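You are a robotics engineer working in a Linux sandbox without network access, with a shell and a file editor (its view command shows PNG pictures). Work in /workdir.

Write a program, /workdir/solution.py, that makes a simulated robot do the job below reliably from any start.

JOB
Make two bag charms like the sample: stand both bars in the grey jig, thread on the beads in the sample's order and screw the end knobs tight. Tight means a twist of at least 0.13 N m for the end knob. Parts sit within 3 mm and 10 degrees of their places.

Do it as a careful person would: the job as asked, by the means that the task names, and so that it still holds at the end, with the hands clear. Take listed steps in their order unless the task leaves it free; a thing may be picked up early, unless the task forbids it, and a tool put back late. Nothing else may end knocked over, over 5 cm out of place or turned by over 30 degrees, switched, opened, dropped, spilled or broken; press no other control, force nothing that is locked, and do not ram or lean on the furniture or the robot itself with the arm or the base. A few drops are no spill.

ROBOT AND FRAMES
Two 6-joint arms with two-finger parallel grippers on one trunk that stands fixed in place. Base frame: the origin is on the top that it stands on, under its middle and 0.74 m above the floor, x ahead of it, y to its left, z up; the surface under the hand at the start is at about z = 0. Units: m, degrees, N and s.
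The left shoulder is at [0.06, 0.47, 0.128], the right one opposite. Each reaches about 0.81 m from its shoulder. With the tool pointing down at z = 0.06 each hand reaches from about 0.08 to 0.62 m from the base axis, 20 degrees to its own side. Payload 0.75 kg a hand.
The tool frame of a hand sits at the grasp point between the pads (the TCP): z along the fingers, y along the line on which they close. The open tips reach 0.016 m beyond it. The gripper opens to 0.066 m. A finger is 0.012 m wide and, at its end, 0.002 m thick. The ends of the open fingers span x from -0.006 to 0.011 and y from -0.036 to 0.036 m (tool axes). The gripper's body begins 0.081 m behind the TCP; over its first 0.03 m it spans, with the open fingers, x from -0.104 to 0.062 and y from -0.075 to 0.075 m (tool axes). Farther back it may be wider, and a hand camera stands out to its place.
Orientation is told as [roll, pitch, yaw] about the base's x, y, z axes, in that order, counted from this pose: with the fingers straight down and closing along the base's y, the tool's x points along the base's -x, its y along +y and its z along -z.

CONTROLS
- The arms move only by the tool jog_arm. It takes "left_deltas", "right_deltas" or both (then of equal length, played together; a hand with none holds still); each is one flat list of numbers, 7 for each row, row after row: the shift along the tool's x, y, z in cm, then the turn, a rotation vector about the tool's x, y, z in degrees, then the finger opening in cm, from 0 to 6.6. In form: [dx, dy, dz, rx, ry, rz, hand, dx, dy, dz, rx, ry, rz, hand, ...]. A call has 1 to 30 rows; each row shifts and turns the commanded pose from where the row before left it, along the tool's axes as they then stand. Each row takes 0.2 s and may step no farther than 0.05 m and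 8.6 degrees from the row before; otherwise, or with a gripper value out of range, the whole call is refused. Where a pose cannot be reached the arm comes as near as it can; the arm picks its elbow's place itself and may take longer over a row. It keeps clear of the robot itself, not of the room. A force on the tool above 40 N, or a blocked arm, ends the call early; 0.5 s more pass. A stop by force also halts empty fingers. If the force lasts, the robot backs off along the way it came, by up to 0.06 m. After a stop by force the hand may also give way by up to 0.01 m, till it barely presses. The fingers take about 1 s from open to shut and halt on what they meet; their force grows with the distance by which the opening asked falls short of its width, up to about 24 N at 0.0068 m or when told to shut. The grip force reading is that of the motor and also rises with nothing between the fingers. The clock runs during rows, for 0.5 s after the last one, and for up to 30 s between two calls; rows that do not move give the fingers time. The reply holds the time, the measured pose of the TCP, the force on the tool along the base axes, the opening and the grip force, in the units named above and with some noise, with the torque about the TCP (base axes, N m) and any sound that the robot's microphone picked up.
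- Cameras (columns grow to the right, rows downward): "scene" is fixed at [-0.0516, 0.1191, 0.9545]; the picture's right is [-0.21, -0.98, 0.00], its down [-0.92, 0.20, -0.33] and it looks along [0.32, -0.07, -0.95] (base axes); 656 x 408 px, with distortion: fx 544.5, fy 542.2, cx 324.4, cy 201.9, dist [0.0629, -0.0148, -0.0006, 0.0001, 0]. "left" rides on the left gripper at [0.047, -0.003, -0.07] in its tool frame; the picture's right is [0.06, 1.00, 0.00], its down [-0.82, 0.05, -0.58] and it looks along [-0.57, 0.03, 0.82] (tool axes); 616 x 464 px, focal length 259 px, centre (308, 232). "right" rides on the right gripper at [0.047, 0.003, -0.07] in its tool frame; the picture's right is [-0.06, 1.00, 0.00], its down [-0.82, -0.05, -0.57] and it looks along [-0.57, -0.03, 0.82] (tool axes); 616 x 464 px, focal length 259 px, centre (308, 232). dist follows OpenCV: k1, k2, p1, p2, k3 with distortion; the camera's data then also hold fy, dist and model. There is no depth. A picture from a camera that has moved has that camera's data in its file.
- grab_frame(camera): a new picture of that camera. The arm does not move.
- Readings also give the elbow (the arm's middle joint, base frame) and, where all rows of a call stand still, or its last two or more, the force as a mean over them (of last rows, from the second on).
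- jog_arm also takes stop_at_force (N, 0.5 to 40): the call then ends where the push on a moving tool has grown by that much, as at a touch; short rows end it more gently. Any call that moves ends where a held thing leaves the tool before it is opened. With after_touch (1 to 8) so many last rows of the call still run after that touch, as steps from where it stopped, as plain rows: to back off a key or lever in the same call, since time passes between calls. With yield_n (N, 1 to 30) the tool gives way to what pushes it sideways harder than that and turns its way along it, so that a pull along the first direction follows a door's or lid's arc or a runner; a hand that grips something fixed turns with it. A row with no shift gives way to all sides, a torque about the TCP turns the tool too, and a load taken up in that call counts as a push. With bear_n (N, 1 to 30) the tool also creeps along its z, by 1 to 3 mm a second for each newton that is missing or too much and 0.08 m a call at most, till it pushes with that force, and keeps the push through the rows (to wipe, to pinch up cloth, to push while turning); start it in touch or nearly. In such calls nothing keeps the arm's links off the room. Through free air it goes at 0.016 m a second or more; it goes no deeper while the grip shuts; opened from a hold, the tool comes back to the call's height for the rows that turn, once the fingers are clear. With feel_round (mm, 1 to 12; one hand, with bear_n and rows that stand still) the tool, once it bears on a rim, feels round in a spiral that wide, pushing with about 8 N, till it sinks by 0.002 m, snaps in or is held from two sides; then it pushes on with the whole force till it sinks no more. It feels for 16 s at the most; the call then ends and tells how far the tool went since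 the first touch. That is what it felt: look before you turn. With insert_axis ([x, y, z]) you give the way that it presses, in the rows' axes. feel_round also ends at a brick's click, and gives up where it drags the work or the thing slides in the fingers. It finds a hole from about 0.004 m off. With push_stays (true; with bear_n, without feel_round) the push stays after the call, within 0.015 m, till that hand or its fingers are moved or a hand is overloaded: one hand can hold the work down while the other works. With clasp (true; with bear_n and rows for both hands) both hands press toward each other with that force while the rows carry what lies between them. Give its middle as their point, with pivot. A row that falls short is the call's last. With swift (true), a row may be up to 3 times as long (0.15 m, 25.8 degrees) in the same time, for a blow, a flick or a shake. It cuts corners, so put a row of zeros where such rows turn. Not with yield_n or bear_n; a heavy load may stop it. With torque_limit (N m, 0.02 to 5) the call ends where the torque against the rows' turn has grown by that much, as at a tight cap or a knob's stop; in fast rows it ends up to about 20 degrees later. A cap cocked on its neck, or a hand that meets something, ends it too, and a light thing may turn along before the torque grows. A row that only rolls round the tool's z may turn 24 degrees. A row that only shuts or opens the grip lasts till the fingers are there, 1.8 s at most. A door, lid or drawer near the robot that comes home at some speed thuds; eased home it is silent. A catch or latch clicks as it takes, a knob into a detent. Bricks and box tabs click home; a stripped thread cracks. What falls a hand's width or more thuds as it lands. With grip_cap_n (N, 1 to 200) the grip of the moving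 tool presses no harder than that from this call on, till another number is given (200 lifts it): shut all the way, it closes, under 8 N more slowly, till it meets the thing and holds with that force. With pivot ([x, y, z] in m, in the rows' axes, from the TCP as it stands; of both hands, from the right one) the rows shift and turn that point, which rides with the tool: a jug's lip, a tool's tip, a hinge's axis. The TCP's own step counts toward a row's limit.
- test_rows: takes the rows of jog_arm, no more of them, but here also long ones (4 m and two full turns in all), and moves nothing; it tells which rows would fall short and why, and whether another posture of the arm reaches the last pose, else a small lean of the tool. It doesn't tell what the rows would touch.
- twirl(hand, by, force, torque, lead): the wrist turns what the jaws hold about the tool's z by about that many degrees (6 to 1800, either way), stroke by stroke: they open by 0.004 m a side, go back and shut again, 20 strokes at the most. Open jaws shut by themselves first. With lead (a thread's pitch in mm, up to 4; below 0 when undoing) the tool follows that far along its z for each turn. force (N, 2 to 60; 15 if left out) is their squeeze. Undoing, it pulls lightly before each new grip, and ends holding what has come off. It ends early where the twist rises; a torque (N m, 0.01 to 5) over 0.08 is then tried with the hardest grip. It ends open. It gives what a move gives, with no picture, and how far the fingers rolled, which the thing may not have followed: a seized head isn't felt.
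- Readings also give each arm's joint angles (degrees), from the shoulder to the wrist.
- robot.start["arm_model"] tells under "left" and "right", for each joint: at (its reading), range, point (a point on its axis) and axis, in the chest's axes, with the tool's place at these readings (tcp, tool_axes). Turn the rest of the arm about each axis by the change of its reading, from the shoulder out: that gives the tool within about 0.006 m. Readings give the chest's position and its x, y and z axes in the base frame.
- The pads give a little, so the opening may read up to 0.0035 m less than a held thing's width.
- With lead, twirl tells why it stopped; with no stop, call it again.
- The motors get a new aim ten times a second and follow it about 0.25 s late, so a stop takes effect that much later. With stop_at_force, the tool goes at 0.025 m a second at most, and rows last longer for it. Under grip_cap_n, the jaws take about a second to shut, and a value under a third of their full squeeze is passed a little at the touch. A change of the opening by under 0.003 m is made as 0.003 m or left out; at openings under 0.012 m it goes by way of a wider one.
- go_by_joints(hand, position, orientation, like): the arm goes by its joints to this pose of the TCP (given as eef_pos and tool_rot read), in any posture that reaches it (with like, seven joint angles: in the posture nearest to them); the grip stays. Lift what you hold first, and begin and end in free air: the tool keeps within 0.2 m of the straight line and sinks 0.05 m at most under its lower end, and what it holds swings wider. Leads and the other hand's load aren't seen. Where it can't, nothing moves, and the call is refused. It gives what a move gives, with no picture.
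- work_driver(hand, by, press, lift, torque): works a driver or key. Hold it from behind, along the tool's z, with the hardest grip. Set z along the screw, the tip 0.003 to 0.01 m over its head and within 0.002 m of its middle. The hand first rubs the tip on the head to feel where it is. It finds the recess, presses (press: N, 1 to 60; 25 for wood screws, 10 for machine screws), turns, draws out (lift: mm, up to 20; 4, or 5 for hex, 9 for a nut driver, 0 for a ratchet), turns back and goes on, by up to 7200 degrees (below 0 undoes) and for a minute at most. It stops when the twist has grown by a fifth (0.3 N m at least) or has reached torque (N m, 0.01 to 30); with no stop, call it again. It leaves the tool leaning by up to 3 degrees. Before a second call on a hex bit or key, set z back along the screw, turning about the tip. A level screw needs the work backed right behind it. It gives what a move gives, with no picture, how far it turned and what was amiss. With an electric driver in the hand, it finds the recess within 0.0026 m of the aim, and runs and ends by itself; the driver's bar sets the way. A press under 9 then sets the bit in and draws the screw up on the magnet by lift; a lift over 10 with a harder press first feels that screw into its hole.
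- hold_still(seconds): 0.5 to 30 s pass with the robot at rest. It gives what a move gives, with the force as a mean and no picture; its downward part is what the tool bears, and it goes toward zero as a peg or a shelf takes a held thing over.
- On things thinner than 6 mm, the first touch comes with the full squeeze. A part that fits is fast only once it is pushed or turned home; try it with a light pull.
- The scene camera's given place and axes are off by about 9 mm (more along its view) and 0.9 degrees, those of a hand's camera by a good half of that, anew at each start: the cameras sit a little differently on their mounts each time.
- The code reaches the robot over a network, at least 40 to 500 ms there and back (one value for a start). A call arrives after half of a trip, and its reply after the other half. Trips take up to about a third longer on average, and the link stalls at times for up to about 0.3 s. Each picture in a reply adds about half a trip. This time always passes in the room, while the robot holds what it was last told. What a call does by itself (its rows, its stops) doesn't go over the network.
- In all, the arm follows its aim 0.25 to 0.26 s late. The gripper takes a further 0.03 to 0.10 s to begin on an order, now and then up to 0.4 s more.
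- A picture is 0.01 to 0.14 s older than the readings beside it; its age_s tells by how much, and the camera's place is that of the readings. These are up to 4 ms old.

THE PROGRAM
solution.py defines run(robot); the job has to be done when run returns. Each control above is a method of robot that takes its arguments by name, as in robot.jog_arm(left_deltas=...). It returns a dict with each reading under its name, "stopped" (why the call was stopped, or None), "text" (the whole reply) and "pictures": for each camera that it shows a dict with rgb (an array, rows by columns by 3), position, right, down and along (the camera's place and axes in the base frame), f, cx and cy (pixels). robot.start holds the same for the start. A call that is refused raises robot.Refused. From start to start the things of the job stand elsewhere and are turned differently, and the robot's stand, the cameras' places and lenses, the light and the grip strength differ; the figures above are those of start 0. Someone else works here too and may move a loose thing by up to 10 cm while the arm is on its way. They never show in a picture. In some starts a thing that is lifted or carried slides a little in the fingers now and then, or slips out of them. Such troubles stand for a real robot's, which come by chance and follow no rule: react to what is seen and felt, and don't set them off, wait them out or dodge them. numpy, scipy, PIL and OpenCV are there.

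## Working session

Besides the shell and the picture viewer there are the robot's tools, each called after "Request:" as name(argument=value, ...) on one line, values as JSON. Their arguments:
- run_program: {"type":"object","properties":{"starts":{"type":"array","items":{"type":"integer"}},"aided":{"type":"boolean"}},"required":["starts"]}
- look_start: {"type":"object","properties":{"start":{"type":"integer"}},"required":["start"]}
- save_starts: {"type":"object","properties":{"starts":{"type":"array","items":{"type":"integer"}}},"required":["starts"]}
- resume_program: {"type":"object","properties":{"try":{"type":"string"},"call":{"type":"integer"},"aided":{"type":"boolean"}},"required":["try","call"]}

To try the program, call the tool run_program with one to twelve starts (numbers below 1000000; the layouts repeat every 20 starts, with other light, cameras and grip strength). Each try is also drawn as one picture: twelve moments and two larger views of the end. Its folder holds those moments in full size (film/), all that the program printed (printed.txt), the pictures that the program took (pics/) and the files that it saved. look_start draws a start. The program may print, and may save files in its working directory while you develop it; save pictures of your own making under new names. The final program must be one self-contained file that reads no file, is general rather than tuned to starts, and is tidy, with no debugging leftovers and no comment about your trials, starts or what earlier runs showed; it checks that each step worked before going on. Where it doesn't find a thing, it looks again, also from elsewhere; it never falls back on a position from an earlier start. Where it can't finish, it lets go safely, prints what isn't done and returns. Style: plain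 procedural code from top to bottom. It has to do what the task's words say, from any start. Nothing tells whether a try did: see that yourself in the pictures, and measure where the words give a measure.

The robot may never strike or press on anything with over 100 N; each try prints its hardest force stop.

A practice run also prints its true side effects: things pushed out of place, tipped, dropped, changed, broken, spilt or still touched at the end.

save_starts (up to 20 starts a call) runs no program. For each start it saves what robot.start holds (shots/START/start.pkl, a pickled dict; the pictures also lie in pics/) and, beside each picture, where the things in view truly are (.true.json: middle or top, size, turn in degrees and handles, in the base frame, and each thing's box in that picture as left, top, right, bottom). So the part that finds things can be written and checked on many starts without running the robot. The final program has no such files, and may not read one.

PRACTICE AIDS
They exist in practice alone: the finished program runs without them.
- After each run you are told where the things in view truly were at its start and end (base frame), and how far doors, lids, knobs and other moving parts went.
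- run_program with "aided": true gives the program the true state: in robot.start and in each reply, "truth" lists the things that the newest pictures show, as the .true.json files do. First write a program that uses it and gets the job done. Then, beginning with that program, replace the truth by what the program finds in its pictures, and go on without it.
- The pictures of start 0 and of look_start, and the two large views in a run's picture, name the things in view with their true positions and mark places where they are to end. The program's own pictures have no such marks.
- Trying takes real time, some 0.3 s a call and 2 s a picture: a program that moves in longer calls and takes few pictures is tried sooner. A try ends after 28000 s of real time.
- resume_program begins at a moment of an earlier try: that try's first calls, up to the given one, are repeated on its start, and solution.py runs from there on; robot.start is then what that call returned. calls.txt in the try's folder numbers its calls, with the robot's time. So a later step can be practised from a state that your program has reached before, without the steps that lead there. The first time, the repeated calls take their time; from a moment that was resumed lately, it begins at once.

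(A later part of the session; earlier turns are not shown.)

```bash
cd /workdir && for r in 016 018 022 024 028 029 030 031; do echo "== $r"; cut -c1-900 runs/${r}_start3/printed.txt | sed 's/\[2[0-9][0-9], -[0-9]*, 57\]//; s/taken//; s/\[2[0-9][0-9], -[0-9]*,//; s/  */ /g' | head -40; done | cut -c1-700 | head -120
```

```text
== 016
0 [267.3 -56.8 120.5] roll -99.9 Tz -0.02 -0.045 w 0.0138 23.7 jig 12] y-56.0 t0 knob [267, -59, 104] y-174.0 t0
time_s: 555.0
left_eef_pos: [0.3221, 0.4024, 0.2909]
left_tool_rot: [0.7, -0.6, -0.6]
left_force: [-0.2, 0.3, -0.3]
left_mean force: [0.16, -0.06, 0.17]
left_torque: [0.01, -0.01, 0.02]
left_grip_width: 0.0284
left_grip_force: 0.0
left_joint angles: [15.1, -16.0, 0.0, 94.9, -0.8, 100.7, 14.2]
left_elbow: [0.035, 0.4768, 0.4332]
right_eef_pos: [0.2673, -0.0568, 0.1205]
right_tool_rot: [-0.6, 1.1, 163.9]
right_force: [2.7, 4.5, 0.3]
right_mean force: [2.33, 4.19, 0.19]
right_torque: [-0.19, 0.2, -0.02]
right_grip_width: 0.0138
right_grip_force: 23.7
right_joint angles: [63.8, 21.7, 0.0, 80.7, -1.1, 76.8, -99.9]
right_elbow: [0.1331, -0.3212, 0.3848]
chest position: [0.0, 0.0, 0.1281]
chest axes: [[1.0, 0.0, 0.0], [0.0, 1.0, 0.0], [0.0, 0.0, 1.0]]
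30 [267.4 -56.8 120.5] roll -70.4 Tz 0.03 0.028 w 0.0138 24.0 jig 12] y-56.0 t0 knob [267, -59, 104] y156.0 t0
40 [267.5 -56.9 120.6] roll -60.5 Tz 0.04 0.053 w 0.0138 24.1 jig 12] y-56.0 t0 knob [267, -60, 104] y147.0 t0
50 [267.4 -57.2 121. ] roll -50.6 Tz 0.06 0.060 w 0.0138 24.1 jig 12] y-56.0 t0 knob [267, -60, 104] y137.0 t1
60 [267.2 -56.6 121. ] roll -40.6 Tz 0.09 0.077 w 0.0138 23.8 jig 12] y-56.0 t0 knob [267, -59, 104] y127.0 t1
70 [267.4 -56.6 121.2] roll -30.6 Tz 0.15 0.057 w 0.0138 23.6 jig 12] y-56.0 t0 knob [267, -59, 105] y117.0 t1
80 [267.5 -56.7 121.4] roll -20.8 Tz 0.11 0.092 w 0.0138 23.8 jig 12] y-56.0 t0 knob [267, -60, 105] y108.0 t1
90 [267.5 -57. 121.5] roll -10.8 Tz 0.14 0.088 w 0.0138 24.1 jig 12] y-56.0 t0 knob [266, -60, 105] y98.0 t1
100 [267.6 -56.1 121.8] roll -1.1 Tz 0.18 0.107 w 0.0138 23.9 jig 12] y-56.0 t0 knob [267, -59, 105] y93.0 t1
110 [267.4 -56.2 121.7] roll 8.8 Tz 0.19 0.138 w 0.014 23.8 jig 12] y-56.0 t0 knob [266, -59, 105] y89.0 t1
120 [267.1 -56.5 121.6] roll 18.6 Tz 0.18 0.145 w 0.014 24.0 jig 12] y-56.0 t0 knob [266, -59, 105] y86.0 t1
130 [267.4 -56.3 121.8] roll 29.1 Tz 0.13 0.083 w 0.014 23.7 jig 12] y-56.0 t0 knob [266, -58, 105] y85.0 t1
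140 [267.7 -56.1 121.8] roll 39.2 Tz 0.12 0.092 w 0.014 23.8 jig 12] y-56.0 t0 knob [267, -58, 105] y83.0 t1
150 [267.2 -56.4 121.9] roll 49.1 Tz 0.13 0.098 w 0.0138 24.4 jig 12] y-56.0 t0 knob [267, -58, 105] y82.0 t1
160 [267.4 -55.8 121.8] roll 59.1 Tz 0.11 0.095 w 0.0138 23.5 jig 12] y-56.0 t0 knob [268, -58, 105] y80.0 t1
170 [266.7 -56.4 121.8] roll 68.9 Tz 0.16 0.120 w 0.014 24.3 jig 12] y-56.0 t0 knob [268, -58, 105] y78.0 t0
open [266.7 -56.3 122. ] roll 69.4 Tz -0.01 0.007 w 0.024 0.2 jig 12] y-56.0 t0 knob [267, -59, 104] y80.0 t0
== 018
0 roll -99.7 Tz 0.04 w 0.0138 104] y-174.0 t1 
['chest axes', 'chest position', 'left_eef_pos', 'left_elbow', 'left_force', 'left_grip_force', 'left_grip_width', 'left_joint angles', 'left_mean force', 'left_tool_rot', 'left_torque', 'pictures', "right joints allow a turn about the tool's z of", 'right_eef_pos', 'right_elbow', 'right_force', 'right_grip_force', 'right_grip_width', 'right_joint angles', 'right_mean force', 'right_tool_rot', 'right_torque', 'stopped', 'text', 'time_s', 'truth']
50 roll -50.4 Tz 0.07 w 0.0138 104] y137.0 t0 
60 roll -40.4 Tz 0.07 w 0.0138 104] y127.0 t0 
70 roll -30.6 Tz 0.10 w 0.0138 104] y117.0 t0 
80 roll -20.7 Tz 0.08 w 0.0138 104] y107.0 t0 
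90 roll -10.8 Tz 0.13 w 0.0138 104] y98.0 t0 
100 roll -1.1 Tz 0.16 w 0.0135 104] y93.0 t0 
110 roll 9.0 Tz 0.18 w 0.0138 104] y87.0 t0 
120 roll 19.4 Tz 0.05 w 0.0138 104] y84.0 t0 
130 roll 29.3 Tz 0.11 w 0.0138 104] y75.0 t0 
140 roll 39.2 Tz 0.07 w 0.0138 104] y74.0 t0 
150 roll 49.6 Tz 0.09 w 0.0138 104] y66.0 t0 
160 roll 59.3 Tz 0.06 w 0.0138 104] y61.0 t0 
170 roll 69.7 Tz 0.03 w 0.0138 104] y51.0 t0 
180 roll 79.2 Tz 0.05 w 0.0138 104] y43.0 t0 
190 roll 89.5 Tz 0.04 w 0.0138 104] y33.0 t0 
200 roll 99.5 Tz 0.03 w 0.0138 104] y23.0 t0 
210 roll 109.6 Tz 0.04 w 0.0138 104] y14.0 t1 
220 roll 119.7 Tz 0.01 w 0.0138 104] y4.0 t1 
230 roll 129.5 Tz 0.06 w 0.0138 104] y-6.0 t1 
240 roll 139.5 Tz 0.13 w 0.0138 104] y-16.0 t1 
250 roll 149.7 Tz 0.11 w 0.0138 104] y-26.0 t1 
260 roll 159.6 Tz 0.06 w 0.0138 104] y-36.0 t1 
open roll 159.7 Tz 0.02 w 0.0238 104] y-35.0 t0 
== 022
[0.2281, 0.0026, 0.0914]
0 lag -0.4 Tz -0.01 w 0.0073 z57 y-58 z104 y-163 
40 lag 0.1 Tz 0.06 w 0.007 z57 y-59 z104 y158 
80 lag 0.2 Tz 0.02 w 0.007 z57 y-59 z104 y118 
100 lag 0.5 Tz 0.01 w 0.007 z57 y-59 z104 y98 
110 lag 0.3 Tz 0.04 w 0.007 z57 y-59 z104 y88 
120 lag 0.4 Tz 0.06 w 0.007 z57 y-59 z104 y78 
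130 lag 0.4 Tz 0.03 w 0.0062 z57 y-54 z104 y75 
140 lag 0.6 Tz 0.07 w 0.0062 z57 y-56 z104 y65 
150 lag 0.5 Tz 0.05 w 0.0062 z57 y-59 z104 y55 
160 lag 0.6 Tz 0.06 w 0.0062 z57 y-59 z104 y45 
170 lag 0.9 Tz 0.12 w 0.0062 z57 y-60 z104 y36 
180 lag 0.7 Tz 0.09 w 0.0059 z57 y-59 z104 y30 
190 lag 1.0 Tz 0.16 w 0.0054 z57 y-61 z104 y25 
200 lag 1.2 Tz 0.17 w 0.0054 z57 y-61 z104 y17 
210 lag 1.5 Tz 0.16 w 0.0051 z57 y-61 z104 y17 
220 lag 1.1 Tz 0.20 w 0.0049 z57 y-60 z104 y18 
230 lag 1.8 Tz 0.29 w 0.0046 z57 y-61 z104 y18 
240 lag 1.5 Tz 0.22 w 0.0041 z57 y-60 z104 y18 
250 lag 1.6 Tz 0.25 w 0.0041 z58 y-60 z105 y18 
260 lag 1.9 Tz 0.30 w 0.0035 z58 y-61 z105 y17 
270 lag 1.5 Tz 0.20 w 0.0035 z58 y-60 z105 y18 
50 lag 1.2 Tz 0.17 w 0.0027 z59 y-60 z106 y19 
90 lag 0.9 Tz 0.11 w 0.0027 z59 y-60 z106 y19 
130 lag 1.3 Tz 0.17 w 0.0027 z59 y-60 z106 y19 
170 lag 0.9 Tz 0.15 w 0.0027 z59 y-60 z106 y19 
210 lag 0.9 Tz 0.10 w 0.0027 z60 y-60 z107 y19 
250 lag 0.7 Tz 0.09 w 0.0027 z60 y-60 z107 y19 
50 lag 1.1 Tz 0.17 w 0.0027 z59 y-60 z106 y18 
90 lag 0.7 Tz 0.09 w 0.0027 z59 y-60 z106 y19 
130 lag 0.7 Tz 0.14 w 0.0027 z59 y-60 z106 y19 
170 lag 0.9 Tz 0.11 w 0.0027 z59 y-60 z106 y19 
210 lag 0.9 Tz 0.10 w 0.0027 z59 y-59 z106 y19 
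250 lag 0.7 Tz 0.06 w 0.0027 z59 y-60 z106 y19 
250 lag 0.7 Tz -0.03 w 0.0405 heard: thud
250 lag 0.7 Tz -0.02 w 0.0405 
== 024
[0.2283, 0.0018, 0.1172]
fwd y177:0.2/0.04 y157:0.4/0.03 y137:0.2/0.00 y117:0.1/0.01 y97:0.1/0.01 y77:0.1/0.03 y57:0.1/0.05 y37:0.5/0.05 y25:1.2/0.14 y18:0.6/0.10 
[0.2286, 0.0008, 0.1161]
fwd y18:0.7/0.14 y18:0.7/0.12 y18:1.0/0.17 y18:0.8/0.11 y18:1.0/0.12 y18:0.5/0.09 y18:0.9/0.15 y19:0.7/0.03 y18:0.8/0.13 y19:0.3/0.10 
[0.2287, 0.0011, 0.1153]
fwd y18:0.9/0.13 y18:0.9/0.14 y18:1.0/0.13 y18:0.8/0.08 y18:1.2/0.16 y18:0.8/0.11 y18:0.8/0.15 y18:0.7/0.15 y20:0.6/0.09 y23:0.0/0.00LOST 
[0.225, 0.0023, 0.1156]
fwd y18:0.8/0.12 y18:0.8/0.12 y18:1.4/0.21 y19:1.1/0.11 y18:1.1/0.20 y18:0.9/0.10 y18:1.2/0.13 y19:0.7/0.06 y19:0.7/0.10 y19:0.7/0.04 
[0.2241, 0.0027, 0.1154]
== 028
before [-174.0] teal bead -16.78(12) white bead -4.83(12) yellow bead 21.11(12) charm bar 0.00(12) pink bead 8.17(12) blue bead 32.72(12) end knob 47.11(12)
120 [67.0] teal bead -16.80(18) white bead -4.91(18) yellow bead 20.93(18) charm bar 0.00(18) pink bead 7.98(18) blue bead 32.52(18) end knob 46.91(18)
240 [-52.0] teal bead -16.91(15) white bead -5.00(15) yellow bead 20.76(15) charm bar 0.00(15) pink bead 7.93(15) blue bead 32.18(15) end knob 46.76(15)
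440 [112.0] teal bead -16.85(13) white bead -5.18(13) yellow bead 20.38(13) charm bar 0.00(13) pink bead 7.67(13) blue bead 31.79(13) end knob 46.26(13)
== 029
 [('teal bead', 0.043, 0), ('white bead', 0.055, 0), ('yellow bead', 0.081, 0), ('charm bar', 0.06, 0), ('pink bead', 0.068, 0), ('blue bead', 0.092, 0), ('end knob', 0.107, 0)]
fwd y-59,176:0.4/0.01 y-59,167:0.8/0.05 y-59,157:0.6/0.03 y-59,147:0.8/0.03 y-59,137:0.7/0.08 y-59,127:0.6/0.08 y-59,117:0.8/0.04 y-59,107:0.7/0.05 y-59,97:0.6/0.07 y-59,87:0.8/0.09 y-59,77:0.5/0.04 y-59,67:0.7/0.07 y-59,57:0.7/0.05 y-59,47:0.9/0.05 y-59,37:0.8/0.05 y-59,27:0.9/0.10 y-59,17:0.6/0.09 y-59,8:1.0/0.09 y-59,-2:1.1/0.08 y-59,-13:0.8/0.07 y-59,-23:1.0/0.09 y-59,-33:0.8/0.02 y-59,-43:0.7/0.04 y-59,-53:0.6/0.02 y-59,-63:0.7/0.02 y-59,-73:0.7/0.04 
```

```bash
cd /workdir && wc -l src/*.py dev/hooks.py && cat build.sh && cat src/a_base.py src/b_motion.py
```

```text
  231 src/a_base.py
   87 src/b_motion.py
  113 src/b_motion2.py
  190 src/c_vision.py
  249 src/d_things.py
  115 src/e_calib.py
  589 src/g_job.py
   73 dev/hooks.py
 1647 total
#!/bin/bash
# build.sh final | build.sh [dev files...]
if [ "$1" = final ]; then cat src/[a-y]_*.py | grep -v '# dev$' > solution.py
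else cat src/[a-y]_*.py dev/hooks.py "$@" > solution.py; fi
python -c "import ast;ast.parse(open('solution.py').read())"
"""Make two bag charms like the sample.

The right hand stands the bars in the jig and screws on the knobs; the left hand threads the beads.
Both arms are first calibrated by looking at the jig, and every thing is measured with the hand's
own camera just before it is taken or put in place. Poses are 4 x 4 matrices, in metres and radians.
"""
from types import SimpleNamespace

import cv2
import numpy as np
from scipy import ndimage
from scipy.optimize import least_squares
from scipy.spatial.transform import Rotation

MM = 0.001
DEG = np.pi / 180
UP = np.array([0.0, 0.0, 1.0])
TOOL_DOWN = np.diag([-1.0, 1.0, -1.0])
JOINTS = [0, 1, 3, 4, 5, 6]
OPEN = 66 * MM
FINGERTIP = 16 * MM
WRIST = 200 * MM
ROW_LIMITS = np.array([49 * MM, 8.4 * DEG])
FRICTION_BAND = np.radians([0.15, 0.75, 0.35, 0.15, 0.25, 0.2])

BEADS_ON_A_BAR = 5
SKY = 0.185
LEANS = np.radians([0, 12, -12, 24, -24, 35, -35, 40])
WORK_MIDDLE = np.array([0.25, -0.04, 0.0])

JIG_SIZE = np.array([140, 60, 24]) * MM
SLOT_SIZE = np.array([14.9, 4.8]) * MM
SLOT_PLACES = (-35 * MM, 35 * MM)
HOLDER_SIZE = np.array([100, 45, 22]) * MM
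HOLDER_PLACES = (-25 * MM, 25 * MM)
SAMPLE_SIZE = np.array([60, 90, 26]) * MM
PLATE_SIZE = np.array([6, 70, 150]) * MM
PLATE_PLACE = 24 * MM
SAMPLE_STACK = np.array([-6, 0, 24]) * MM
TRAY_FLOOR = 4 * MM

# A bar's frame lies in the middle of its collar's underside, with x along the tab's width.
TAB_SIZE = np.array([14, 4, 16]) * MM
COLLAR_RADIUS, COLLAR_HEIGHT = 7 * MM, 9 * MM
SHAFT_RADIUS, BAR_HEIGHT = 2 * MM, 82 * MM
BAR_GRIP = 41 * MM

# Each kind of round thing: its radius, its height, the radius of its flat ends and its hue.
KINDS = {
    "teal": (7.3 * MM, 14 * MM, 5.6 * MM, 175),
    "white": (8.05 * MM, 10 * MM, 6.5 * MM, None),
    "pink": (9.7 * MM, 16 * MM, 5.7 * MM, 338),
    "yellow": (8.05 * MM, 10 * MM, 6.5 * MM, 48),
    "blue": (8.35 * MM, 13 * MM, 5.3 * MM, 228),
    "red": (9.7 * MM, 16 * MM, 5.7 * MM, 1),
    "purple": (7.3 * MM, 14 * MM, 5.6 * MM, 272),
    "knob": (7.55 * MM, 16 * MM, 7.55 * MM, 37),
}
BEADS = [kind for kind in KINDS if kind != "knob"]
BORE_RADIUS, COUNTERSINK = 2.5 * MM, 1.3 * MM
KNOB_PROFILE = np.array([[6.6, -8], [7.6, -7], [7.6, 2], [6.9, 4.4], [4.3, 6.7], [0, 8]]) * MM
THREAD_START, THREAD_PITCH, THREAD_TURNS = 5.7 * MM, 0.7 * MM, 6
TIGHT = 0.13


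class Unfinished(Exception):
    """A step that cannot be done."""


class Dropped(Exception):
    """A held thing has left the fingers."""


# ---------------------------------------------------------------- geometry

def pose(position=(0, 0, 0), axes=None):
    result = np.eye(4)
    result[:3, 3] = position
    if axes is not None:
        result[:3, :3] = axes
    return result


def rotation(vector):
    return cv2.Rodrigues(np.asarray(vector, float))[0]


def rotation_vector(axes):
    return Rotation.from_matrix(axes).as_rotvec()


def nudge(six):
    """The pose of a small shift (first three numbers) and turn (last three)."""
    return pose(six[:3], rotation(six[3:]))


def difference(start, end):
    """The shift and turn that lead from one pose to another, in the axes of the first."""
    step = inverse(start) @ end
    return np.r_[step[:3, 3], rotation_vector(step[:3, :3])]


def inverse(frame):
    return pose(-frame[:3, :3].T @ frame[:3, 3], frame[:3, :3].T)


def apply(frame, points):
    return np.asarray(points) @ frame[:3, :3].T + frame[:3, 3]


def shifted(frame, shift):
    return pose(frame[:3, 3] + shift, frame[:3, :3])


def unit(vectors):
    return vectors / np.maximum(np.linalg.norm(vectors, axis=-1, keepdims=True), 1e-12)


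def flat_pose(x, y, yaw, z=0.0):
    return pose([x, y, z], rotation(UP * yaw))


def level(frame, height):
    return flat_pose(frame[0, 3], frame[1, 3], heading(frame[:3, 0]), height)


def heading(vector):
    return np.arctan2(vector[1], vector[0])


def wrap(angle):
    return (angle + np.pi) % (2 * np.pi) - np.pi


def tool_axes(yaw, lean=0.0):
    """Tool axes with the camera looking towards yaw and the fingers leaning that way by lean."""
    return rotation(UP * yaw) @ rotation([0, -lean, 0]) @ TOOL_DOWN


def true_axes(columns):
    u, _, v = np.linalg.svd(np.array(columns, float).T)
    return u @ v


# ---------------------------------------------------------------- arm model

def read_pose(reply, name):
    turn = Rotation.from_euler("xyz", reply[name + "_tool_rot"], degrees=True)
    return pose(reply[name + "_eef_pos"], turn.as_matrix() @ TOOL_DOWN)


def told_camera(picture):
    return pose(picture["position"], true_axes([picture[key] for key in ("right", "down", "along")]))


def make_arm(robot, name, room):
    start = robot.start
    model = start["arm_model"][name]
    chest = np.array(start["chest position"])
    arm = SimpleNamespace(robot=robot, name=name, side=1 if name == "left" else -1, whites=[])
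    arm.room, arm.room_floor = room, SKY - 0.02
    arm.zero = np.radians(model["at"])[JOINTS]
    arm.limits = np.radians(model["range"])[JOINTS]
    arm.points = np.array(model["point"])[JOINTS] + chest
    arm.axes = unit(np.array(model["axis"])[JOINTS])
    arm.home = pose(model["tcp"] + chest, true_axes(model["tool_axes"]))
    arm.told_mount = inverse(read_pose(start, name)) @ told_camera(start["pictures"][name])
    arm.mount = arm.told_mount
    arm.offsets = np.zeros(6)
    arm.base = np.eye(4)
    arm.lead = np.zeros(6)
    arm.grip, arm.holding = OPEN, None
    take_readings(arm, start)
    return arm


def forward(arm, joints):
    """The tool's pose and its Jacobian at these joint angles, by the robot's own model."""
    frame = np.eye(4)
    axes, points = [], []
    for axis, point, angle in zip(arm.axes, arm.points, joints - arm.zero):
        axes.append(frame[:3, :3] @ axis)
        points.append(apply(frame, point))
        turn = rotation(axis * angle)
        frame = frame @ pose(point - turn @ point, turn)
    tool = frame @ arm.home
    return tool, np.vstack([np.cross(axes, tool[:3, 3] - np.array(points)).T, np.transpose(axes)])


def solve_joints(arm, goal, joints):
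    """Joint angles near the given ones at which the robot's own model reaches the goal, or None."""
    for _ in range(30):
        tool, jacobian = forward(arm, joints)
        miss = np.r_[goal[:3, 3] - tool[:3, 3], rotation_vector(goal[:3, :3] @ tool[:3, :3].T)]
        if np.abs(miss).max() < 1e-5:
            return joints
        step = np.linalg.solve(jacobian.T @ jacobian + 1e-6 * np.eye(6), jacobian.T @ miss)
        joints = joints + step * min(1.0, 0.4 / np.abs(step).max())
    return None


def take_readings(arm, reply):
    coarse = np.radians(reply[arm.name + "_joint angles"])[JOINTS]
    fine = solve_joints(arm, read_pose(reply, arm.name), coarse)
    arm.joints = coarse if fine is None else fine
    arm.width = reply[arm.name + "_grip_width"]
    arm.force = np.array(reply.get(arm.name + "_mean force", reply[arm.name + "_force"]))


def tool_pose(arm, joints=None):
    """Where the tool truly is, by the calibration."""
    return arm.base @ forward(arm, (arm.joints if joints is None else joints) + arm.offsets)[0]


def solve_true(arm, goal, joints):
    found = solve_joints(arm, inverse(arm.base) @ goal, joints + arm.offsets)
    return None if found is None else found - arm.offsets


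def joints_for(arm, goal, spare=0.0):
    """The joint readings at which the tool truly has this pose, or None unless it is in reach with this to spare."""
    wrist = apply(inverse(arm.base) @ goal, [0, 0, -WRIST]) - arm.points[1]
    if not 0.14 + spare < np.linalg.norm(wrist) < 0.602 - spare:
        return None
    roll = arm.side * wrap(heading(goal[:3, 1]) - np.pi / 2 - heading(wrist))
    joints = solve_true(arm, goal, np.array([-arm.side * heading(wrist), 15 * DEG, 80 * DEG, 0, 75 * DEG, roll]))
    if joints is None:
        return None
    joints[5] = wrap(joints[5])
    margins = np.r_[joints - arm.limits[:, 0], arm.limits[:, 1] - joints, joints[4] - 11 * DEG, 79 * DEG - abs(joints[3])]
    return joints if margins.min() > 2.5 * DEG + spare / WRIST else None


# ---------------------------------------------------------------- moving

def control(arm, name, **arguments):
    reply = getattr(arm.robot, name)(**arguments)
    take_readings(arm, reply)
    if arm.holding and arm.width < (1.2 * MM if arm.holding == "bar" else 9 * MM):
        arm.holding, arm.lead = None, np.zeros(6)
        raise Dropped
    return reply


def send_rows(arm, steps, **options):
    rows = [np.r_[step[:3] * 100, step[3:] / DEG, arm.grip * 100] for step in steps]
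    return control(arm, "jog_arm", **{arm.name + "_deltas": np.ravel(rows).tolist()}, **options)


def send_aims(arm, aims, last_lead, **options):
    """Take the commanded pose through these joint angles, and keep track of how far it leads the arm."""
    before, steps = arm.joints, []
    for start, end in zip([arm.joints + arm.lead] + aims, aims):
        for count in range(1, 100):
            frames = [forward(arm, joints)[0] for joints in np.linspace(start, end, count + 1)]
            parts = np.array([difference(*pair) for pair in zip(frames, frames[1:])])
            if np.all(np.linalg.norm(parts.reshape(-1, 2, 3), axis=2) < ROW_LIMITS):
                break
        steps.extend(parts)
    for first in range(0, len(steps), 30):
        if send_rows(arm, steps[first:first + 30], **options)["stopped"]:
            arm.lead = np.zeros(6)
            return False
    dragged = (arm.joints - before) * np.sign(last_lead) > 0.3 * DEG
    left_over = np.clip(aims[-1] - arm.joints, -1.2 * FRICTION_BAND, 1.2 * FRICTION_BAND)
    arm.lead = np.where(dragged & (np.abs(last_lead) > 0.9 * FRICTION_BAND), last_lead, left_over)
    return True


def line_path(arm, start, goal, step):
    """Joint angles that carry the tool along a straight line, while it turns as the joints allow."""
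    ends = [tool_pose(arm, start), tool_pose(arm, goal)]
    turning = [tool_pose(arm, start + (goal - start) * share) for share in np.linspace(0, 1, 5)]
    turn = max(np.linalg.norm(difference(*pair)[3:]) for pair in zip(turning, turning[1:])) * 4
    count = int(1.3 * max(np.linalg.norm(ends[1][:3, 3] - ends[0][:3, 3]) / step, turn / (7 * DEG))) + 1
    path = []
    for share in np.arange(1, count + 1) / count:
        share -= 0.3 * np.sin(2 * np.pi * share) / (2 * np.pi)
        joints = start + (goal - start) * share
        frame = pose(ends[0][:3, 3] * (1 - share) + ends[1][:3, 3] * share, tool_pose(arm, joints)[:3, :3])
        straight = solve_true(arm, frame, joints)
        path.append(joints if straight is None else straight)
    return path


def move(arm, *goals, step=42 * MM, **options):
    """Move the tool through these poses. The command leads each joint by its friction band."""
    joints, lead, aims = arm.joints, arm.lead, []
    for goal in goals:
        target = joints_for(arm, goal)
        if target is None:
            raise Unfinished(f"the {arm.name} hand cannot reach {np.round(goal[:3, 3], 3)}")
        for point in line_path(arm, joints, target, step):
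            change = point - joints
            lead = lead + (np.sign(change) * FRICTION_BAND - lead) * np.minimum(np.abs(change) / (0.1 * DEG), 1)
            joints = point
            aims.append(joints + lead)
    return send_aims(arm, aims, lead, **options)


def miss_of(arm, goal):
    return tool_pose(arm)[:3, 3] - goal[:3, 3]


def settle(arm, goal, tolerance, tries=4):
    for _ in range(tries):
        if np.linalg.norm(miss_of(arm, goal) * [1, 1, 0.5]) < tolerance or not move(arm, goal):
            break


def relax(arm):
    """Take the strain off the joints, so that the arm does not creep."""
    send_aims(arm, [arm.joints], np.zeros(6))


def set_grip(arm, opening, **options):
    arm.grip, arm.holding = opening, None
    return send_rows(arm, [np.zeros(6)], **options)
```

```bash
cd /workdir && cat src/b_motion2.py src/c_vision.py
```

```text
# ---------------------------------------------------------------- keeping clear

def hand_boxes(opening, overhang=0.0):
    """Boxes in the tool's frame that hold the fingers, a thing that juts out of them, the body and the camera."""
    depths = np.array([0, 10, 22, 36, 52, 72, 97]) * MM
    boxes = []
    for near, far in zip(depths, depths[1:]):
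        side = min(opening / 2 + 2 * MM + 0.48 * far, 75 * MM)
        boxes.append([[-6 * MM - 0.38 * far, -side, FINGERTIP - far], [9 * MM + 0.15 * far, side, FINGERTIP - near]])
    boxes.append([[-8 * MM, -8 * MM, 0], [8 * MM, 8 * MM, FINGERTIP + overhang]])
    boxes.append([[-0.104, -0.075, -0.2], [0.062, 0.075, -0.081]])
    boxes.append([[0.045, -0.023, -0.09], [0.066, 0.023, -0.058]])
    boxes.append([[0.03, -0.023, -0.102], [0.078, 0.023, -0.07]])
    return np.array(boxes)


def lowest_point(frame, boxes):
    return frame[2, 3] + np.minimum(boxes[:, 0] * frame[2, :3], boxes[:, 1] * frame[2, :3]).sum(axis=1).min()


def clearance(frame, boxes, points):
    """How far the hand is from the nearest of these points; below zero, how deep it is in them."""
    near = points[np.linalg.norm(points - frame[:3, 3], axis=1) < 0.22]
    local = apply(inverse(frame), near)[:, None]
    outside = np.maximum(boxes[:, 0] - local, local - boxes[:, 1])
    gaps = np.linalg.norm(np.maximum(outside, 0), axis=2) + np.minimum(outside.max(axis=2), 0)
    return gaps.min(initial=0.1)


def obstacles(room, *left_out):
    return np.vstack([np.zeros((0, 3))] + [points for name, points in room.items() if name not in left_out])


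def block_points(frame, size, middle=(0, 0)):
    """Points all over a block that stands on the table."""
    spans = [np.linspace(-side / 2, side / 2, int(side / 0.012) + 2) for side in size]
    points = np.stack(np.meshgrid(*spans), axis=-1).reshape(-1, 3) + [*middle, size[2] / 2 - frame[2, 3]]
    return apply(frame, points)


def post_points(place, radius, top):
    heights = np.arange(top, 0, -0.01)
    ring = radius * np.array([[np.cos(angle), np.sin(angle)] for angle in np.arange(6) * np.pi / 3])
    return np.array([[*(place[:2] + offset), height] for offset in ring for height in heights])


def raised(arm, frame, height):
    """The pose at this height over the given one, or nearer to the shoulder where that is out of reach."""
    inward = unit((arm.points[1] - frame[:3, 3]) * [1, 1, 0])
    for pull in np.arange(0, 0.2, 0.015):
        higher = shifted(frame, UP * max(height - frame[2, 3], 0) + inward * pull)
        if joints_for(arm, higher) is not None:
            return higher
    return None


def travel(arm, goal, overhang=0.0):
    """Go up, across and down to the goal, as low as the things on the way allow."""
    boxes = hand_boxes(max(arm.grip, arm.width), overhang)
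    points = obstacles(arm.room)
    start = tool_pose(arm)
    best = None
    for height in [max(start[2, 3], goal[2, 3]), 0.1, 0.135, 0.17, 0.205, 0.24, 0.28]:
        if height < max(start[2, 3], goal[2, 3]):
            continue
        stops = [raised(arm, start, height), raised(arm, goal, height)]
        if any(stop is None for stop in stops):
            continue
        way = [tool_pose(arm, joints) for joints in line_path(arm, *(joints_for(arm, stop) for stop in stops), 0.02)]
        room = min(min(clearance(frame, boxes, points), lowest_point(frame, boxes) - arm.room_floor) for frame in way)
        if best is None or room > best[0]:
            best = room, stops
        if room > 15 * MM:
            break
    stops = [] if best is None else [stop for stop, end in zip(best[1], (start, goal))
                                     if np.linalg.norm(stop[:3, 3] - end[:3, 3]) > 5 * MM]
    if not move(arm, *stops, goal):
        raise Unfinished(f"the {arm.name} hand was stopped on its way")


def park(arm):
    travel(arm, pose([0.32, arm.side * 0.4, 0.29], tool_axes(0)))


def choose(arm, options, opening, *left_out):
    """The option whose poses are all in reach and that costs least, counting tight places and a stretched arm."""
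    boxes, points = hand_boxes(opening), obstacles(arm.room, *left_out)
    best, least = None, np.inf
    for option in sorted(options, key=lambda option: option.cost):
        if option.cost > least:
            break
        room = min(min(clearance(frame, boxes, points), lowest_point(frame, boxes[-3:]) - 8 * MM)
                   for frame in option.poses)
        cost = option.cost + (max(0.0, 14 * MM - room) / (6 * MM)) ** 2
        if room > 0 and cost < least:
            joints = [joints_for(arm, frame, 8 * MM) for frame in option.poses]
            if all(angles is not None for angles in joints):
                cost += max(0.0, 32 * DEG - min(angles[2] for angles in joints)) / (15 * DEG)
                if cost < least:
                    best, least = option, cost
                    best.room = room  # dev
    if best is not None:
        best.cost = least
        if hasattr(best, 'lean'): say('  chose cost %.2f room %.0f' % (least, best.room / MM), {k: round(v / DEG) for k, v in vars(best).items() if k in ('yaw', 'lean')})  # dev
    return best


def yaws_from(arm, place, step=15 * DEG):
    """All headings for the hand over this place, each with its turn away from straight outward."""
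    outward = heading(place - arm.points[1])
    return [(outward + turn, abs(turn)) for turn in np.arange(-165 * DEG, 166 * DEG, step)]


# ---------------------------------------------------------------- measuring in pictures

def look(arm):
    return make_view(arm, arm.robot.grab_frame(camera=arm.name)["pictures"][arm.name])


def table_colour(rgb):
    colours = rgb[::4, ::4].reshape(-1, 3)
    grey = colours.mean(axis=1)
    bright = (grey > np.percentile(grey, 60)) & (colours.max(axis=1) <= max(250, np.percentile(colours, 70)))
    return np.median(colours[bright] / grey[bright, None], axis=0) * np.median(grey[bright])


def make_view(arm, picture):
    """A picture with its camera. Colours are scaled so that the table is white, with the value 1."""
    view = SimpleNamespace(arm=arm, focal=picture["f"], grip=arm.width)
    view.centre = np.array([picture["cx"], picture["cy"]]) - 0.5
    rgb = np.asarray(picture["rgb"], np.float32)
    if len(arm.whites) < 12:
        arm.whites.append(table_colour(rgb))
    view.rgb = cv2.GaussianBlur(rgb / np.median(arm.whites, axis=0), (0, 0), 0.7)
    view.grey = view.rgb.mean(axis=2)
    view.warmth = view.rgb[..., 0] - view.rgb[..., 2]
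    joints = solve_joints(arm, told_camera(picture) @ inverse(arm.told_mount), arm.joints)
    view.joints = arm.joints if joints is None else joints
    place_view(view)
    view.free = beside_fingers(view)
    return view


def beside_fingers(view):
    """A mask of the pixels that the fingers do not hide."""
    corners = np.array([[7.5, 0, 16], [7.5, 3, 16], [-6, 0, 16], [-6, 3, 16], [13, 3, -34], [15, 50, -34],
                        [-30, 5, -52], [0, 8, -75], [20, 60, -70]]) * MM + [0, view.grip / 2, 0]
    mask = np.ones(view.grey.shape, np.float32)
    for side in (-1, 1):
        pixels = project(view, apply(view.tool, corners * [1, side, 1]))
        cv2.fillConvexPoly(mask, cv2.convexHull(np.round(pixels).astype(np.int32)), 0)
    return cv2.erode(mask, np.ones((7, 7), np.uint8))


def place_view(view):
    view.tool = tool_pose(view.arm, view.joints)
    view.camera = view.tool @ view.arm.mount


def project(view, points):
    seen = apply(inverse(view.camera), points)
    return seen[..., :2] / np.maximum(seen[..., 2:], 1e-3) * view.focal + view.centre


def sight_lines(view, pixels):
    flat = (np.asarray(pixels, float) - view.centre) / view.focal
    return unit(np.concatenate([flat, np.ones(flat.shape[:-1] + (1,))], -1)) @ view.camera[:3, :3].T


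def on_level(view, pixels, height):
    """The points at this height that the pixels show."""
    lines = sight_lines(view, pixels)
    return view.camera[:3, 3] + lines * (height - view.camera[2, 3]) / np.minimum(lines[..., 2:], -1e-3)


def sample(image, pixels):
    pixels = np.asarray(pixels, np.float32)
    rows = pixels.reshape(-1, pixels.shape[-2], 2)
    values = cv2.remap(image, rows, None, cv2.INTER_LINEAR, borderMode=cv2.BORDER_REPLICATE)
    return values.reshape(pixels.shape[:-1] + image.shape[2:])


def in_picture(view, pixels, margin=0):
    size = np.array(view.rgb.shape[1::-1]) - 1
    return np.all((pixels >= margin) & (pixels <= size - margin), axis=-1)


def find_edges(image, pixels, normals, reach, least, share):
    """Going along each normal, the offset of the first edge with at least this share of the strongest."""
    steps = np.arange(-reach - 1, reach + 1.1, 0.5)
    lines = pixels[:, None] + normals[:, None] * steps[:, None]
    along = normals[:, None, ::-1] * [-1, 1]
    profile = np.mean([sample(image, lines + along * k) for k in (-1, 0, 1)], axis=0)
    change = profile[:, 2:] - profile[:, :-2]
    slope = np.linalg.norm(change, axis=2) if image.ndim == 3 else -change
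    inner = slope[:, 1:-1]
    peak = (inner >= slope[:, :-2]) & (inner > slope[:, 2:])
    peak &= inner > np.maximum(share * inner.max(axis=1, keepdims=True), least)
    rows, at = np.arange(len(pixels)), peak.argmax(axis=1) + 1
    before, top, after = slope[rows, at - 1], slope[rows, at], slope[rows, at + 1]
    fraction = (before - after) / np.minimum(before - 2 * top + after, -1e-6)
    return steps[at + 1] + 0.25 * np.clip(fraction, -1, 1), peak.any(axis=1)


def fit_outline(view, image, outline, guess, spread, reaches, least, share, in_hand=False):
    """Move a thing from its guessed pose until its outline lies on the edges in the image.

    outline(eye) gives points of the outline and directions that lead out of it, both in the thing's
    own frame, for an eye at that place. spread tells how far the guess may be off, along and about
    the thing's own axes.
    """
    frame = guess
    prior = np.diag(1 / np.square(spread))
    for reach in reaches:
        points, outward = outline(apply(inverse(frame), view.camera[:3, 3]))
        pixels = project(view, apply(frame, points))
        normals = edge_normals(view, frame, points, outward)
        shown = in_picture(view, pixels, reach + 2)
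        if not in_hand:
            shown &= sample(view.free, pixels) > 0.99
        offsets, found = find_edges(image, pixels, normals, reach, least, share)
        found &= shown
        edges = pixels + normals * offsets[:, None]
        for _ in range(4):
            misses = np.sum((edges - project(view, apply(frame, points))) * normals, axis=1)
            weights = found / (1 + np.square(misses / max(0.4, reach / 5))) ** 2 / max(0.5, reach / 3) ** 2
            slopes = outline_slopes(view, frame, points, normals)
            knowledge = slopes.T @ (slopes * weights[:, None])
            pull = slopes.T @ (weights * misses) + prior @ difference(frame, guess)
            frame = frame @ nudge(np.linalg.solve(knowledge + prior, pull))
    good = found & (np.abs(misses) < 0.7)
    return SimpleNamespace(pose=frame, knowledge=knowledge, good=good, shown=shown,
                           score=good.sum() / max(shown.sum(), 1), pixels=pixels, edges=edges)


def best_shift(view, outline, frame, shifts):
    """The frame moved by the shift that lays most of the outline on edges, and how well it does so."""
    points, outward = outline(apply(inverse(frame), view.camera[:3, 3]))
    normals = 1.2 * edge_normals(view, frame, points, outward)
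    pixels = project(view, apply(frame, points) + shifts[:, None])
    change = np.linalg.norm(sample(view.rgb, pixels + normals) - sample(view.rgb, pixels - normals), axis=2)
    scores = np.mean(change / (change + 0.06), axis=1)
    return shifted(frame, shifts[scores.argmax()]), scores.max()


def edge_normals(view, frame, points, outward):
    """The picture's normals to an outline whose outward directions stand square to the sight lines."""
    seen = inverse(view.camera) @ frame
    return unit((outward @ seen[:3, :3].T)[:, :2])


def outline_slopes(view, frame, points, normals):
    """How far each point moves along its normal in the picture when the thing is nudged."""
    seen = inverse(view.camera) @ frame
    at = apply(seen, points)
    gradient = np.c_[normals, -np.sum(normals * at[:, :2], axis=1) / at[:, 2]] * view.focal / at[:, 2:]
    gradient = gradient @ seen[:3, :3]
    return np.c_[gradient, np.cross(points, gradient)]


def straight_edge(eye, start, end, inside, step):
    """Outline points along a straight edge of a face; inside is any point of that face."""
    start, end = np.asarray(start, float), np.asarray(end, float)
    count = max(2, int(np.linalg.norm(end - start) / step))
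    points = start + np.outer((np.arange(count) + 1) / (count + 1), end - start)
    outward = unit(np.cross(end - start, start - eye))
    outward *= np.sign(outward @ (start - inside))
    return points, np.tile(outward, (count, 1))


def rectangle(eye, middle, size, step, hole=False):
    corners = [middle + np.array([x * size[0], y * size[1], 0]) / 2
               for x, y in ((1, 1), (-1, 1), (-1, -1), (1, -1))]
    points, outward = joined(straight_edge(eye, corners[k - 1], corners[k], middle, step) for k in range(4))
    return points, -outward if hole else outward


def round_outline(eye, profile, count=40):
    """The outline of a turned body about the z axis; its profile lists radii and heights."""
    across = unit(np.cross(eye, [0, 1e-3, 1]))
    angles = (np.arange(count) + 0.5) * 2 * np.pi / count
    outward = np.outer(np.cos(angles), across) + np.outer(np.sin(angles), unit(np.cross(eye, across)))
    for _ in range(3):
        sideways = np.linalg.norm(outward[:, :2], axis=1, keepdims=True)
        radius, height = profile[np.argmax(np.c_[sideways, outward[:, 2]] @ profile.T, axis=1)].T
        points = np.c_[unit(outward[:, :2]) * radius[:, None], height]
        lines = unit(points - eye)
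        outward = unit(outward - lines * np.sum(outward * lines, axis=1, keepdims=True))
    return points, outward


def circle(eye, radius, height, count=16):
    angles = np.arange(count) * 2 * np.pi / count
    spokes = np.c_[np.cos(angles), np.sin(angles), np.zeros(count)]
    points = spokes * radius + UP * height
    outward = unit(np.cross(np.cross(UP, spokes), points - eye))
    return points, outward * np.sign(np.sum(outward * spokes, axis=1, keepdims=True))


def joined(outlines):
    return tuple(np.vstack(part) for part in zip(*outlines))
```

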